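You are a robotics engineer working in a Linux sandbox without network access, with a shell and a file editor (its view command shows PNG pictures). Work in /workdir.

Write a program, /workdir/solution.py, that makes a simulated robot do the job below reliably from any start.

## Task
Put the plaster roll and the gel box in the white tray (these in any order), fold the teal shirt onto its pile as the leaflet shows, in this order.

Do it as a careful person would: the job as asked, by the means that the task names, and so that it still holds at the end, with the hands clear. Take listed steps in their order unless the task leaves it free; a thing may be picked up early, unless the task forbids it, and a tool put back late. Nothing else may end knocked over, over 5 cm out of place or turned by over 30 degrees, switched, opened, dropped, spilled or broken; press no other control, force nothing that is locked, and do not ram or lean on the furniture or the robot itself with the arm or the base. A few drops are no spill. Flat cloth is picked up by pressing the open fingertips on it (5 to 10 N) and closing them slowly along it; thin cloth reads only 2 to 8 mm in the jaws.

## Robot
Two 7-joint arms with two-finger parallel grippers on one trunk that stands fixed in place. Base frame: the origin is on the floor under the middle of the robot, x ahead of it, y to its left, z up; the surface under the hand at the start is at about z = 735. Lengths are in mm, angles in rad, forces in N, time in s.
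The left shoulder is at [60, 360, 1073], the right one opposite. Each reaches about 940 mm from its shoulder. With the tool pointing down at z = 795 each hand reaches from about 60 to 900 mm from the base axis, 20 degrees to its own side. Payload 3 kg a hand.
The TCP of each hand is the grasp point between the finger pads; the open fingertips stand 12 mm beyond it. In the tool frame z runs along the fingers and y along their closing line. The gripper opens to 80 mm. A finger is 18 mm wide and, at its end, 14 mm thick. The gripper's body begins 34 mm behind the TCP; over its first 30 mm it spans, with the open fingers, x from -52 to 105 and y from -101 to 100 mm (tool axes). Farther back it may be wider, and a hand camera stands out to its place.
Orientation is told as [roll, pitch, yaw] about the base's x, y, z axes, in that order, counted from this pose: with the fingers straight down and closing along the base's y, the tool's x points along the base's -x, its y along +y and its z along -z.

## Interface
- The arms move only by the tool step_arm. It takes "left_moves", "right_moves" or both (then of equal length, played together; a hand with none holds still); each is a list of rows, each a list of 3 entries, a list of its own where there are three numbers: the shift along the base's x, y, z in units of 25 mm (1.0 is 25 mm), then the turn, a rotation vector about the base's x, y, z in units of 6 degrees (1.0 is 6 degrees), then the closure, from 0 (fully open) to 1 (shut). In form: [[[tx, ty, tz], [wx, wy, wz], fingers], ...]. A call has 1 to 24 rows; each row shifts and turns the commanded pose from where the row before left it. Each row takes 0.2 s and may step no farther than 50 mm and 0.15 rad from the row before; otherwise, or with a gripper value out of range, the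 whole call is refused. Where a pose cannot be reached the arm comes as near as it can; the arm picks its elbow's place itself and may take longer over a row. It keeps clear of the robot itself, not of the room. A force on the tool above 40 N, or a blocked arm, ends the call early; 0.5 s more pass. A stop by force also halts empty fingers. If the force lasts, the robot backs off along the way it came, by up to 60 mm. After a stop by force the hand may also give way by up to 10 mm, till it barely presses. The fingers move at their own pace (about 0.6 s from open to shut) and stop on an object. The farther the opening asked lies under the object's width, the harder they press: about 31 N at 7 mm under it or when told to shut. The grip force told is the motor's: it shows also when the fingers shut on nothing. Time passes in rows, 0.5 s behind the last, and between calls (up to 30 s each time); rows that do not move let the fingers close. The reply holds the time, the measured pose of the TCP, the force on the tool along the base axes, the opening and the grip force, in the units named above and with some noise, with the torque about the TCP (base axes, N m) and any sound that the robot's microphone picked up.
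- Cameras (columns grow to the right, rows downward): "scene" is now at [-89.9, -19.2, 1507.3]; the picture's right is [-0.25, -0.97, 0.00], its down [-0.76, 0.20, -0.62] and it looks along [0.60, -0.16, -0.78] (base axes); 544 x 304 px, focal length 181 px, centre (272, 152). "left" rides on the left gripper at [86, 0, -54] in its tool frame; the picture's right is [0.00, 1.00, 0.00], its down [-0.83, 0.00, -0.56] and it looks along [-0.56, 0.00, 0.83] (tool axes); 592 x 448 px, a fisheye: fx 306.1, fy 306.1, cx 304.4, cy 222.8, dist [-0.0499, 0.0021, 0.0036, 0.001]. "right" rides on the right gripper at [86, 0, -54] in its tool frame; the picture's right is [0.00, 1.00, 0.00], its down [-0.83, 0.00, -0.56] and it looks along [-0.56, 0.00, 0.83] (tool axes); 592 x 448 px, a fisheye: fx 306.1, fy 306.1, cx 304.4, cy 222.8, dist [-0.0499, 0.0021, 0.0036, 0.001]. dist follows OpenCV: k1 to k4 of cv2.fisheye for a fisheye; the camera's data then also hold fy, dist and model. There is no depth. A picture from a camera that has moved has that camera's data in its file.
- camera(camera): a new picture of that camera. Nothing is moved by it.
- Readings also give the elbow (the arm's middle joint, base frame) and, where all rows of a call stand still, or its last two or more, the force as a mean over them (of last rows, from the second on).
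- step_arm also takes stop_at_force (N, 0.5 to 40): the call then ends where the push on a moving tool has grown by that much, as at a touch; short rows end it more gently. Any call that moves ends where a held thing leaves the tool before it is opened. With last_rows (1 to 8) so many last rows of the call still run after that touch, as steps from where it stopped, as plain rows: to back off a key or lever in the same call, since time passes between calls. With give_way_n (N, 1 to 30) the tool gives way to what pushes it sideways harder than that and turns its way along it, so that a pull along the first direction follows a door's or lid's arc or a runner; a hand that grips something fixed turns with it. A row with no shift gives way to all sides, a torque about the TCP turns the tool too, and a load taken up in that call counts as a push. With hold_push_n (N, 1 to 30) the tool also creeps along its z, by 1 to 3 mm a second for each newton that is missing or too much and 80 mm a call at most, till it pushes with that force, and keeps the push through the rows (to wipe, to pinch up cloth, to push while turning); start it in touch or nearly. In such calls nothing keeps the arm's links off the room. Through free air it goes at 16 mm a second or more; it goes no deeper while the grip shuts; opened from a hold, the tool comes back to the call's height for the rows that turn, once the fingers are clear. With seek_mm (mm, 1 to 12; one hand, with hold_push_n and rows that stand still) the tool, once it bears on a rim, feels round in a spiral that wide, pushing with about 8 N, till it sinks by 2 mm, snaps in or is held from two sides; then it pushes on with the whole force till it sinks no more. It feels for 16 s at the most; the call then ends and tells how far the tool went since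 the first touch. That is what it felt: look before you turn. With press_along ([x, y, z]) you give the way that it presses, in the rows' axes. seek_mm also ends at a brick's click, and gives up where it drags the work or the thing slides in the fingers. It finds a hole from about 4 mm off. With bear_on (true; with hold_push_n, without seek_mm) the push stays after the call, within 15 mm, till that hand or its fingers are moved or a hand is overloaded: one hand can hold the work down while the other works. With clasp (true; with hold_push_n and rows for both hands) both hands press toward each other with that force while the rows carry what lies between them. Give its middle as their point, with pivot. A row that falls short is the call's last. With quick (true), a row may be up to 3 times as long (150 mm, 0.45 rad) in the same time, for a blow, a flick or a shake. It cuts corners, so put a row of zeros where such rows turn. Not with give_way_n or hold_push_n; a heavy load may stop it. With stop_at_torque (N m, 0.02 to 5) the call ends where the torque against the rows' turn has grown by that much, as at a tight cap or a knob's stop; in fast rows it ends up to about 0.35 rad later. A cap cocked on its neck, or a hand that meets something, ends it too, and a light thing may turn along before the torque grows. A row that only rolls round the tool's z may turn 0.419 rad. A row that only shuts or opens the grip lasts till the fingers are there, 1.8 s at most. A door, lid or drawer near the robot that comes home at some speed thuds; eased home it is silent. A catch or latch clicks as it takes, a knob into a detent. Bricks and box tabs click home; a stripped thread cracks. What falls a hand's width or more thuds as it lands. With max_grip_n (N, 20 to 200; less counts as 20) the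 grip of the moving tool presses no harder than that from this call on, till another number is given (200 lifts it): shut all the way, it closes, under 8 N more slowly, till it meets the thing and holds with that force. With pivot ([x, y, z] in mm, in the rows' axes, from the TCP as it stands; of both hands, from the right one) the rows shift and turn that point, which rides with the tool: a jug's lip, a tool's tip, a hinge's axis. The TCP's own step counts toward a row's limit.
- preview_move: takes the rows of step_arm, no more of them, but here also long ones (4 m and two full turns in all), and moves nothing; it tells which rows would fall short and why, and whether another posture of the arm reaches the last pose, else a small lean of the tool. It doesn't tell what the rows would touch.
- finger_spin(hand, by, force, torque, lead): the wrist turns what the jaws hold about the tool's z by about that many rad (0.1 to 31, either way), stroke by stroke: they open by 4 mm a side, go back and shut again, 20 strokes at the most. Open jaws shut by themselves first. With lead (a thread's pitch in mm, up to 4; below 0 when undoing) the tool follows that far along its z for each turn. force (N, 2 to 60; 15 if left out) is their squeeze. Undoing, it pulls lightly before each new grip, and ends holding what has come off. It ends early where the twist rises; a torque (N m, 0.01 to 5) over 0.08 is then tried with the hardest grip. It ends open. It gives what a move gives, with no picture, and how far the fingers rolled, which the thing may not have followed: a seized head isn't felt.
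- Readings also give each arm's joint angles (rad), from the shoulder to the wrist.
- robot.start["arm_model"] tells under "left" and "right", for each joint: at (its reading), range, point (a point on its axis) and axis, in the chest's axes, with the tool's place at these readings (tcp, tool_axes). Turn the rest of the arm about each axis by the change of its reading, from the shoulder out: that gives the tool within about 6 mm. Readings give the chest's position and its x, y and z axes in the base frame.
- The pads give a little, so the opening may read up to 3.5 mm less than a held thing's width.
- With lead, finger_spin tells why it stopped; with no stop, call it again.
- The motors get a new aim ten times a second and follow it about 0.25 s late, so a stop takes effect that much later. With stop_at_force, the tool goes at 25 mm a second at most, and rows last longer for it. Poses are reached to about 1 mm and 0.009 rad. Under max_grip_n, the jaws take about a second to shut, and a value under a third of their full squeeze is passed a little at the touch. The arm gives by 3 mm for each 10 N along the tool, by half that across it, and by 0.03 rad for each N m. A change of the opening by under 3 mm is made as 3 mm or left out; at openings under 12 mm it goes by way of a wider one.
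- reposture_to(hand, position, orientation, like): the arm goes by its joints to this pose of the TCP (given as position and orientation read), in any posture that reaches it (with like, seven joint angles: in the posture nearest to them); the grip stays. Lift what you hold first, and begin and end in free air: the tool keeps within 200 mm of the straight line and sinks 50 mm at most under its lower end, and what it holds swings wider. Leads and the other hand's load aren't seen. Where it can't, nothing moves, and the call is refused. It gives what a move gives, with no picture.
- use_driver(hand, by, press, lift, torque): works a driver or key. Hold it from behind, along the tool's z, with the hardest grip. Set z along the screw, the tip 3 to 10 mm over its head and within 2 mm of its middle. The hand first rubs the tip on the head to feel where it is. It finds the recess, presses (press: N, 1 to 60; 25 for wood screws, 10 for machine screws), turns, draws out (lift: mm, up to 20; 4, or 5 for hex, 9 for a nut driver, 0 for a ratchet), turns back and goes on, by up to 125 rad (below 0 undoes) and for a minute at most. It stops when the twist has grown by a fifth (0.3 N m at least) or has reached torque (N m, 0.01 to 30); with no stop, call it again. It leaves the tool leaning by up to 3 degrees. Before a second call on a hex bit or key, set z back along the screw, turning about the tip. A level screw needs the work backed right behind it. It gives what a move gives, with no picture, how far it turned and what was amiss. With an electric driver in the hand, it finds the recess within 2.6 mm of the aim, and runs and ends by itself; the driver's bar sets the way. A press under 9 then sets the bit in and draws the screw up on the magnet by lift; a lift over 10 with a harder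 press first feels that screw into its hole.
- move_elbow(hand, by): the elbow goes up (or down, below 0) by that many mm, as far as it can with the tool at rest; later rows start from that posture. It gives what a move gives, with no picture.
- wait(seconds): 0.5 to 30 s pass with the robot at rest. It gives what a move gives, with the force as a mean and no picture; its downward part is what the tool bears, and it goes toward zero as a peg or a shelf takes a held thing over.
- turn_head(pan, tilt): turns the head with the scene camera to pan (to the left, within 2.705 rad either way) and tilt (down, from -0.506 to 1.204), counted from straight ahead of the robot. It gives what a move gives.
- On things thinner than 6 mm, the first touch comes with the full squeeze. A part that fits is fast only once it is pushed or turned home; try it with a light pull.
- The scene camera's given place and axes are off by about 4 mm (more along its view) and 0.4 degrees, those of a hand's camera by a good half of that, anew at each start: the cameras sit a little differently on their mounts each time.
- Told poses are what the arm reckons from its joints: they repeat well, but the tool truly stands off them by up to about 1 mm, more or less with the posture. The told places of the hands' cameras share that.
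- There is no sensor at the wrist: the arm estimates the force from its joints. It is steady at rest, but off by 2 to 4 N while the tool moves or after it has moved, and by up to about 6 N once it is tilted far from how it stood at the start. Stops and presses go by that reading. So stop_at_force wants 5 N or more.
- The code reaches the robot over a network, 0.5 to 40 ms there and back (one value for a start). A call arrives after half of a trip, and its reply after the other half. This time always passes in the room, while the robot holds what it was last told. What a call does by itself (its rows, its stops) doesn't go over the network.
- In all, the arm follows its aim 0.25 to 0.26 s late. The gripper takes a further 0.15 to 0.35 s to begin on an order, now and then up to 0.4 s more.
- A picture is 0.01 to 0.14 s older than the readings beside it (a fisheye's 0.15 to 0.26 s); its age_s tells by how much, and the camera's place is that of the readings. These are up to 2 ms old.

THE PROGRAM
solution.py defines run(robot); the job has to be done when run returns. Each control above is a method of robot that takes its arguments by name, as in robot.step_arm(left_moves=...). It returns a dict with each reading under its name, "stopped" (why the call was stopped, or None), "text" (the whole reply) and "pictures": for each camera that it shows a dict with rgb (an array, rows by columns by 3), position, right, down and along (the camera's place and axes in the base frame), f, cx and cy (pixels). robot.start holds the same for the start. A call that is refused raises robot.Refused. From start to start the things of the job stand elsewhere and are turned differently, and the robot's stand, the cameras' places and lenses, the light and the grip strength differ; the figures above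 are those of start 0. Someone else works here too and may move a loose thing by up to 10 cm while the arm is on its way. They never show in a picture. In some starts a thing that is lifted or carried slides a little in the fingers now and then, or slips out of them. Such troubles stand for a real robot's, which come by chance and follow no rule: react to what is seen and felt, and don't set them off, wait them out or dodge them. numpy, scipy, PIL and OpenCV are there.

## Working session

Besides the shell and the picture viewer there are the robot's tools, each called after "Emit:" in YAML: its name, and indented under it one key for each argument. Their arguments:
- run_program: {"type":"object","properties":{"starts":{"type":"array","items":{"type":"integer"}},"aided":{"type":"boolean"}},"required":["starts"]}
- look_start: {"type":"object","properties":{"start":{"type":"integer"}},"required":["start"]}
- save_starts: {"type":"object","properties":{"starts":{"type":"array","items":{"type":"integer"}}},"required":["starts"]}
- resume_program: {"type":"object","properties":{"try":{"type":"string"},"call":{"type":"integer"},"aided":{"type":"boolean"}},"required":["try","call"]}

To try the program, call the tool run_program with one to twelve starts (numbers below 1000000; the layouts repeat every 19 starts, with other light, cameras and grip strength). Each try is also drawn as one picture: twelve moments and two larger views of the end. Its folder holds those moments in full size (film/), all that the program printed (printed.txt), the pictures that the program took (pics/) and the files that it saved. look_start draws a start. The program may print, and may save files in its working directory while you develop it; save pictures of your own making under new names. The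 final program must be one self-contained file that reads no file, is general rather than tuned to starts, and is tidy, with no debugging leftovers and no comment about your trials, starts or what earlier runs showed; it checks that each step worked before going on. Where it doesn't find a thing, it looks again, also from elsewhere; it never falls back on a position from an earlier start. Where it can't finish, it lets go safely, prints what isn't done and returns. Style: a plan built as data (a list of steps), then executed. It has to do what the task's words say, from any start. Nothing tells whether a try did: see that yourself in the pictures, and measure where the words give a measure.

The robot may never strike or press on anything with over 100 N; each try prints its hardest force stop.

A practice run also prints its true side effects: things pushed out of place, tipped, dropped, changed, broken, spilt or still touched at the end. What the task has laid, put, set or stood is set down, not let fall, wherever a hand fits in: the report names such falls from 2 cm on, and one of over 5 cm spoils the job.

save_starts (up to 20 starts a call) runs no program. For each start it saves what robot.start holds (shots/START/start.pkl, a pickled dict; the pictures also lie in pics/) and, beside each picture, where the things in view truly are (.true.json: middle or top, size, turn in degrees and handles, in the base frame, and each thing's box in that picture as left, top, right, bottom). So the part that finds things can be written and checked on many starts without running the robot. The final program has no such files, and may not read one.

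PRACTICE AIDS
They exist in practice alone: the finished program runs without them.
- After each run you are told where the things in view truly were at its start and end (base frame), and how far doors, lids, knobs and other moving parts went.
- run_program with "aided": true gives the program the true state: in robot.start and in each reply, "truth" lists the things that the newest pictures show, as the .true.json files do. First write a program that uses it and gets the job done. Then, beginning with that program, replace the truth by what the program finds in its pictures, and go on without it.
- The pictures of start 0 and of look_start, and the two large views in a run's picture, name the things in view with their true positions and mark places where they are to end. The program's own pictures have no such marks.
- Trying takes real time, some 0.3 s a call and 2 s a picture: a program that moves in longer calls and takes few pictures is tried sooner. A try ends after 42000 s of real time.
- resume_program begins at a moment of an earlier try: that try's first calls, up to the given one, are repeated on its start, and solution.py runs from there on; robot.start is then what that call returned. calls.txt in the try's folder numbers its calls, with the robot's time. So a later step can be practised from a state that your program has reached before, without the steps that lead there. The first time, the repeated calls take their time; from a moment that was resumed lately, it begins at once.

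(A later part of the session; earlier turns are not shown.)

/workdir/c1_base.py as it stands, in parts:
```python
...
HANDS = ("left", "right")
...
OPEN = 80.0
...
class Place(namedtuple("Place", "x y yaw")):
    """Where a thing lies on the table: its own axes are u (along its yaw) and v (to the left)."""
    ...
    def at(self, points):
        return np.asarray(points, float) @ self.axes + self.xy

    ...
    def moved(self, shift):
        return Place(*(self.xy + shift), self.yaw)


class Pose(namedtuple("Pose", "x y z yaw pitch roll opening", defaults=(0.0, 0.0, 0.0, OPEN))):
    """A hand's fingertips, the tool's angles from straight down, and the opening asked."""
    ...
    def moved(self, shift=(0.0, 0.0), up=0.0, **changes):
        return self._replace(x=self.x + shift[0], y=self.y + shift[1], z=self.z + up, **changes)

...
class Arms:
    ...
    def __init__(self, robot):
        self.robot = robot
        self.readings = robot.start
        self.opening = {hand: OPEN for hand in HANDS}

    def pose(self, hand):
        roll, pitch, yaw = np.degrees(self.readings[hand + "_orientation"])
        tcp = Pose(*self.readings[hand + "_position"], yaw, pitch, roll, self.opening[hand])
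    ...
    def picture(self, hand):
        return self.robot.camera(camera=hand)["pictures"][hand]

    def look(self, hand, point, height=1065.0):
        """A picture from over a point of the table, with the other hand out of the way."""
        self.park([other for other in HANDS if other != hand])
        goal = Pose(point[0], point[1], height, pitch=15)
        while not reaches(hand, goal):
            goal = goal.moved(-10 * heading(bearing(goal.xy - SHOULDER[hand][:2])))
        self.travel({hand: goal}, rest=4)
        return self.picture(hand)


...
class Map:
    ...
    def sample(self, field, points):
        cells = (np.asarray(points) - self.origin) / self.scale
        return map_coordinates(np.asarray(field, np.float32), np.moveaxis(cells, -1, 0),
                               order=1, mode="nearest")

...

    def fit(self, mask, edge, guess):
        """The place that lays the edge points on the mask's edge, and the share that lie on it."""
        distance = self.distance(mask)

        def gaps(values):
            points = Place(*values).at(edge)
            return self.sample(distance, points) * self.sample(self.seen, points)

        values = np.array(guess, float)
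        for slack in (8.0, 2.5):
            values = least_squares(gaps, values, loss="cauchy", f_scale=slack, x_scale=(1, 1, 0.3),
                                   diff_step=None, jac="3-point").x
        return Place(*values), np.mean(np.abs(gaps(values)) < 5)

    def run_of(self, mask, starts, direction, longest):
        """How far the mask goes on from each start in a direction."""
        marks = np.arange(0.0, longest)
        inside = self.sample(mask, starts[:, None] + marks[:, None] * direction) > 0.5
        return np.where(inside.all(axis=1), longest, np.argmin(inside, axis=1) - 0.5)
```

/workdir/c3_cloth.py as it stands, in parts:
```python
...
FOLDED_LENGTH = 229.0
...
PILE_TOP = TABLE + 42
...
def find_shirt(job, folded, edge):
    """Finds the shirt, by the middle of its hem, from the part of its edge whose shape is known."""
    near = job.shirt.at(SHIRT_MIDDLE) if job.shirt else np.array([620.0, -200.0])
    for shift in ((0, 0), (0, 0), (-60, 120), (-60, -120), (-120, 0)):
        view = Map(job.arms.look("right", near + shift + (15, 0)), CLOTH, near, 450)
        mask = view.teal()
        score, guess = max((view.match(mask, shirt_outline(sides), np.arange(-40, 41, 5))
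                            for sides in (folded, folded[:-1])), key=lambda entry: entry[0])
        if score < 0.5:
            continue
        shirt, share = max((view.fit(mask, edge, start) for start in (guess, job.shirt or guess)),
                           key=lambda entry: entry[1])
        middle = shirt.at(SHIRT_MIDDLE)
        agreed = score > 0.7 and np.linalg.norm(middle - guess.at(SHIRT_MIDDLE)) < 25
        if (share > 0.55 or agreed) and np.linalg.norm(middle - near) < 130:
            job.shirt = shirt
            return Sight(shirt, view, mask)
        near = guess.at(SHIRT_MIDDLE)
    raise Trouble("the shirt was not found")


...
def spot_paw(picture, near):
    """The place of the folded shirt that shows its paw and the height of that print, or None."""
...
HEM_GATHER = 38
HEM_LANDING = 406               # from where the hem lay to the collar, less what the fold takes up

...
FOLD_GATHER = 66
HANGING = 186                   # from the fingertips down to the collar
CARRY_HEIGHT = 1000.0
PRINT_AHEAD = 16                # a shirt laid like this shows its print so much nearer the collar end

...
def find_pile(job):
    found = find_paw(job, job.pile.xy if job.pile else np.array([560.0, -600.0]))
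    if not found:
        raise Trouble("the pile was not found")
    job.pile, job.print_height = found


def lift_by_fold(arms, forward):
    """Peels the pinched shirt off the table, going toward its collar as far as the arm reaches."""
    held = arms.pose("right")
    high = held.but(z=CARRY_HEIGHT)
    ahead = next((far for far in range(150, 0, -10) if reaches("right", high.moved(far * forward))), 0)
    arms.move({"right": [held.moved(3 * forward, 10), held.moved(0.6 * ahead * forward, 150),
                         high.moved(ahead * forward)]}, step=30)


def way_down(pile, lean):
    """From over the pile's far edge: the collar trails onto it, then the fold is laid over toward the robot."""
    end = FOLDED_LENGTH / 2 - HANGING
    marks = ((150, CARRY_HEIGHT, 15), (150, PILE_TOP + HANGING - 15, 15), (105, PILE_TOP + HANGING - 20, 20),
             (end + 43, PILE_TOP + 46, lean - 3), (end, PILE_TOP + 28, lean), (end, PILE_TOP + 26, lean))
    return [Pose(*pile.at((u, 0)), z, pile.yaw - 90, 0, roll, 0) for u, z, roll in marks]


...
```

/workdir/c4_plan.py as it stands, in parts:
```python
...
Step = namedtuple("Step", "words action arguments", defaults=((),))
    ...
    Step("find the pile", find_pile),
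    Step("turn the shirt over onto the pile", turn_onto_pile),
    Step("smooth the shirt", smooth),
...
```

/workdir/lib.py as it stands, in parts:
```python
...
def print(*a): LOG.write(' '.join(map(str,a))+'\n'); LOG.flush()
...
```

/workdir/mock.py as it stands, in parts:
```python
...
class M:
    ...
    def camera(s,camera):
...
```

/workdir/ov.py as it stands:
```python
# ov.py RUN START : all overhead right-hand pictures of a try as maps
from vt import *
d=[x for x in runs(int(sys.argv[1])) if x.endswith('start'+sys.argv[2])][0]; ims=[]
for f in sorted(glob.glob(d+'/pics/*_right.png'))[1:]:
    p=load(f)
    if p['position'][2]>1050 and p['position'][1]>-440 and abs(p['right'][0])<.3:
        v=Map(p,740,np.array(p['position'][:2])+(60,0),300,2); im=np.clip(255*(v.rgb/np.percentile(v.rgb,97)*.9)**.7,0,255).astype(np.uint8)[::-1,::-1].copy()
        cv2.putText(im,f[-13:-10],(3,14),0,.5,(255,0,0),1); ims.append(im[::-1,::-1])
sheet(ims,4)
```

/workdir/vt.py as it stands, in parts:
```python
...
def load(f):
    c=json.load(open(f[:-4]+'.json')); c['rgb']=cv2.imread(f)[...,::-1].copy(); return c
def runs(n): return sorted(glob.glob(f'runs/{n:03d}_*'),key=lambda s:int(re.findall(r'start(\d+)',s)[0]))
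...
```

```bash
cd /workdir; cp solution.py old_sol_run17.txt; python3 - <<'E'
import re
s=open('c1_base.py').read()
old=s[s.index('    def fit(self, mask, edge, guess):'):s.index('    def run_of(')]
new='''    def fit(self, mask, edge, guess):
        """The place near the guess that lays the edge points on the mask's edge, and the share that lie on it."""
        distance, seen = self.distance(mask), self.seen.astype(np.float32)

        def gaps(change):
            points = Place(*(guess + change)).at(edge)
            return self.sample(distance, points) * self.sample(seen, points)

        change = np.zeros(3)
        for slack in (8.0, 2.5):
            change = least_squares(gaps, change, loss="cauchy", f_scale=slack, x_scale=(1, 1, 0.3)).x
        place = Place(*(guess + change))
        visible = self.sample(seen, place.at(edge)) > 0.5
        return place, np.sum(np.abs(gaps(change))[visible] < 5) / max(visible.sum(), 0.7 * len(edge))

'''
s=s.replace(old,new)
s=s.replace('''                               order=1, mode="nearest")''','''                               output=float, order=1, mode="nearest")''')
s=s.replace('''        self.opening = {hand: OPEN for hand in HANDS}

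    def pose''','''        self.opening = {hand: OPEN for hand in HANDS}
        self.camera_error = {hand: np.zeros(2) for hand in HANDS}   # level, for a hand at no yaw

    def pose''')
s=s.replace('''        return self.robot.camera(camera=hand)["pictures"][hand]

    def look(self, hand, point, height=1065.0):''','''        picture = self.robot.camera(camera=hand)["pictures"][hand]
        error = Place(0, 0, self.pose(hand).yaw).at(self.camera_error[hand])
        return {**picture, "position": np.subtract(picture["position"], (*error, 0))}

    def look(self, hand, point, height=1065.0, yaw=0.0):''')
s=s.replace("goal = Pose(point[0], point[1], height, pitch=15)","goal = Pose(point[0], point[1], height, yaw, pitch=15)")
open('c1_base.py','w').write(s)

s=open('c3_cloth.py').read()
s=s.replace('''    job.pile, job.print_height = found

''','''    job.pile, job.print_height = found


def calibrate_camera(job):
    """Looks at the pile again with the hand turned by a right angle: the camera's error turns with it.

    That error would count twice, at the pinch and at the pile, since the shirt is turned round between them.
    """
    turned = spot_paw(job.arms.look("right", job.pile.xy + (0, 30), 1010, yaw=90), job.pile.xy)
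    if turned and np.linalg.norm(turned[0].xy - job.pile.xy) < 18:
        error = (turned[0].xy - job.pile.xy) @ (1, 1j) / (1j - 1)
        job.arms.camera_error["right"] = np.array([error.real, error.imag])
        job.pile = job.pile.moved(-job.arms.camera_error["right"])

''')
s=s.replace("HEM_LANDING = 406 ","HEM_LANDING = 410 ")
s=s.replace('''    end = FOLDED_LENGTH / 2 - HANGING
    marks = ((150, CARRY_HEIGHT, 15), (150, PILE_TOP + HANGING - 15, 15), (105, PILE_TOP + HANGING - 20, 20),
             (end + 43, PILE_TOP + 46, lean - 3), (end, PILE_TOP + 28, lean), (end, PILE_TOP + 26, lean))''','''    end = FOLD_OPENS - FOLDED_LENGTH / 2
    marks = ((158, CARRY_HEIGHT, 15), (158, PILE_TOP + HANGING - 15, 15), (114, PILE_TOP + HANGING - 20, 20),
             (end + 43, PILE_TOP + 46, lean - 3), (end, PILE_TOP + 28, lean), (end, PILE_TOP + 26, lean))''')
s=s.replace('''HANGING = 186                   # from the fingertips down to the collar
''','''HANGING = 184                   # from the fingertips down to the collar
FOLD_OPENS = 53                 # the gathered fold comes to lie so far beyond the fingertips
''')
s=s.replace("PRINT_AHEAD = 16 ","PRINT_AHEAD = 18 ")
open('c3_cloth.py','w').write(s)
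s=open('c4_plan.py').read()
s=s.replace('''    Step("turn the shirt''','''    Step("calibrate the hand camera on the pile", calibrate_camera),
    Step("turn the shirt''')
open('c4_plan.py','w').write(s)
E
cat c[0-9]_*.py > solution.py
cat > replay.py <<'E'
# replay.py RUN : old and new code on the recorded pictures (ideal arm), compares every fit
import sys; RUN=int(sys.argv[1]); sys.argv=sys.argv[:1]
exec(open('mock.py').read()); from vt import load,runs; import re,glob,time
for d in runs(RUN):
    k=int(re.findall(r'start(\d+)',d)[0]); out=[]
    for src in (d+'/solution.py','solution.py'):
        G={}; exec(open(src).read(),G); m=M(k%19); log=[]
        P={h:iter([f for f in sorted(glob.glob(d+f'/pics/*_{h}.png'))[1:] if src!='solution.py' or k!=321 or f[-13:-10] not in('056','059','061','063')]) for h in('left','right')}
        m.camera=lambda camera:{'pictures':{camera:load(next(P[camera]))}}
        f0=G['Map'].fit
        def fit(s,a,e,g): r=f0(s,a,e,g); log.append((*r[0],r[1])); return r
        G['Map'].fit=fit; G['PLAN'][:]=G['PLAN'][:8]; G['print']=lambda *a:print(*a) if 'The roll' not in a[0] else 0
        t=time.process_time(); G['run'](m); out.append(np.array(log)); t=time.process_time()-t
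    a,b=out
    if len(a)!=len(b): print(k,'fits',len(a),len(b),np.round(b[:,3],2)); continue
    D=abs(a-b); print(k,len(a),'cpu %.0f'%t,'max diff',np.round(D.max(0),1),'min share',np.round([a[:,3].min(),b[:,3].min()],2),[(i,np.round(a[i],1).tolist(),np.round(b[i],1).tolist()) for i in np.where(D[:,:2].max(1)>3)[0]])
E
python3 replay.py 17 2>&1 | tail -20
```

```text
304 21 cpu 4 max diff [6.7 1.6 0.4 0. ] min share [0.79 0.78] [(np.int64(15), [401.0, -123.5, 2.0, 0.9], [407.7, -121.9, 1.6, 0.9])]
305 21 cpu 5 max diff [6.6 1.1 0.3 0.1] min share [0.74 0.74] [(np.int64(17), [402.7, -151.5, 0.6, 1.0], [409.3, -152.5, 0.9, 0.8]), (np.int64(18), [402.9, -151.4, 0.6, 1.0], [409.3, -152.5, 0.9, 0.8])]
307 21 cpu 4 max diff [0.4 0.1 0.1 0. ] min share [0.93 0.91] []
309 21 cpu 4 max diff [0.6 0.6 0.2 0. ] min share [0.98 0.97] []
312 21 cpu 4 max diff [0.4 0.1 0.1 0. ] min share [0.99 0.99] []
313 21 cpu 5 max diff [1.3 1.4 1.5 0. ] min share [0.79 0.77] []
315 21 cpu 5 max diff [9.5 0.5 0.2 0.3] min share [0.73 0.73] [(np.int64(17), [349.7, -174.6, 0.5, 1.0], [359.3, -175.1, 0.8, 0.7]), (np.int64(18), [349.7, -174.6, 0.5, 1.0], [359.3, -175.1, 0.8, 0.7])]
317 24 cpu 5 max diff [  8.2 698.4  42.7   1. ] min share [0.76 0.  ] [(np.int64(2), [691.3, -657.9, -16.6, 1.0], [684.1, 40.5, -59.3, 0.0]), (np.int64(22), [360.3, -93.1, -1.0, 1.0], [368.6, -93.9, -0.8, 0.8])]
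318 21 cpu 4 max diff [11.3  1.3  0.9  0.2] min share [0.73 0.74] [(np.int64(15), [365.6, -139.7, 0.9, 0.9], [376.8, -139.6, 0.9, 0.7])]
320 21 cpu 4 max diff [6.6 2.8 2.1 0.2] min share [0.81 0.93] [(np.int64(15), [346.0, -182.5, 2.6, 0.8], [352.3, -179.8, 1.9, 1.0]), (np.int64(17), [342.6, -183.8, 1.1, 0.9], [349.3, -182.5, 0.9, 1.0])]
321 fits 29 21 [1.   1.   1.   1.   1.   1.   1.   0.99 0.99 0.99 0.99 0.95 0.95 0.87
 0.87 0.73 0.98 0.73 0.73 0.73 0.73]
322 21 cpu 4 max diff [2.8 1.6 0.4 0. ] min share [0.74 0.74] []
```

```bash
cd /workdir; sed -i 's/near + shift + (15, 0)), CLOTH/near + shift - (10, 0)), CLOTH/; s/((0, 0), (0, 0), (-60, 120), (-60, -120), (-120, 0))/((0, 0), (0, 0), (-40, 120), (-40, -120), (-90, 0))/' c3_cloth.py; cat c[0-9]_*.py > solution.py; grep -n "near + shift - \|-40, 120" solution.py; python3 mock.py $(seq 0 18) 2>&1 | cut -c1-170
```

```text
587:    for shift in ((0, 0), (0, 0), (-40, 120), (-40, -120), (-90, 0)):
588:        view = Map(job.arms.look("right", near + shift - (10, 0)), CLOTH, near, 450)
0 163s 7 26 [[-16, 95], [0, -15], [-80, 0]] {0: 78, 1: 41, 2: 50, 3: 110} 
1 165s 7 26 [[-20, 165], [0, -15], [-90, 0]] {0: 67, 1: 35, 2: 50, 3: 109} 
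2 162s 7 26 [[-2, 15], [0, -15], [-60, 0]] {0: 74, 1: 48, 2: 61, 3: 109} 
3 167s 7 26 [[-20, 125], [0, -15], [-110, 0]] {0: 66, 1: 30, 2: 18, 3: 109} 
4 163s 7 25 [[-16, 95], [0, -15], [-80, 0]] {0: 78, 1: 41, 2: 50, 3: 110} 
5 164s 7 26 [[-20, 130], [0, -15], [-110, 0]] {0: 66, 1: 31, 2: 18, 3: 109} 
6 165s 7 26 [[-20, 130], [0, -15], [-110, 0]] {0: 66, 1: 31, 2: 18, 3: 109} 
7 162s 7 26 [[-2, 15], [0, -15], [-60, 0]] {0: 74, 1: 48, 2: 61, 3: 109} 
8 161s 7 26 [[-14, 85], [0, -15], [-70, 0]] {0: 69, 1: 46, 2: 60, 3: 109} 
9 163s 7 26 [[-20, 165], [0, -15], [-100, 0]] {0: 68, 1: 35, 2: 49, 3: 109} 
10 160s 7 25 [[-16, 95], [0, -15], [-80, 0]] {0: 78, 1: 41, 2: 50, 3: 110} 
11 162s 7 26 [[-14, 85], [0, -15], [-70, 0]] {0: 69, 1: 46, 2: 60, 3: 109} 
12 162s 7 26 [[-14, 85], [0, -15], [-70, 0]] {0: 69, 1: 46, 2: 60, 3: 109} 
13 171s 7 29 [[-2, 15], [0, -15], [-40, 0]] {0: 62, 1: 43, 2: 67, 3: 110} 
14 161s 7 26 [[-2, 15], [0, -15], [-60, 0]] {0: 74, 1: 48, 2: 61, 3: 109} 
15 163s 7 26 [[-8, 50], [0, -15], [-90, 0]] {0: 77, 1: 39, 2: 46, 3: 109} 
16 165s 7 26 [[-20, 130], [0, -15], [-60, 0]] {0: 63, 1: 47, 2: 61, 3: 109} 
17 162s 7 26 [[-20, 130], [0, -15], [-60, 0]] {0: 63, 1: 47, 2: 61, 3: 109} 
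18 166s 7 26 [[-19, 115], [0, -15], [-120, 0]] {0: 66, 1: 26, 2: 18, 3: 109} 
```

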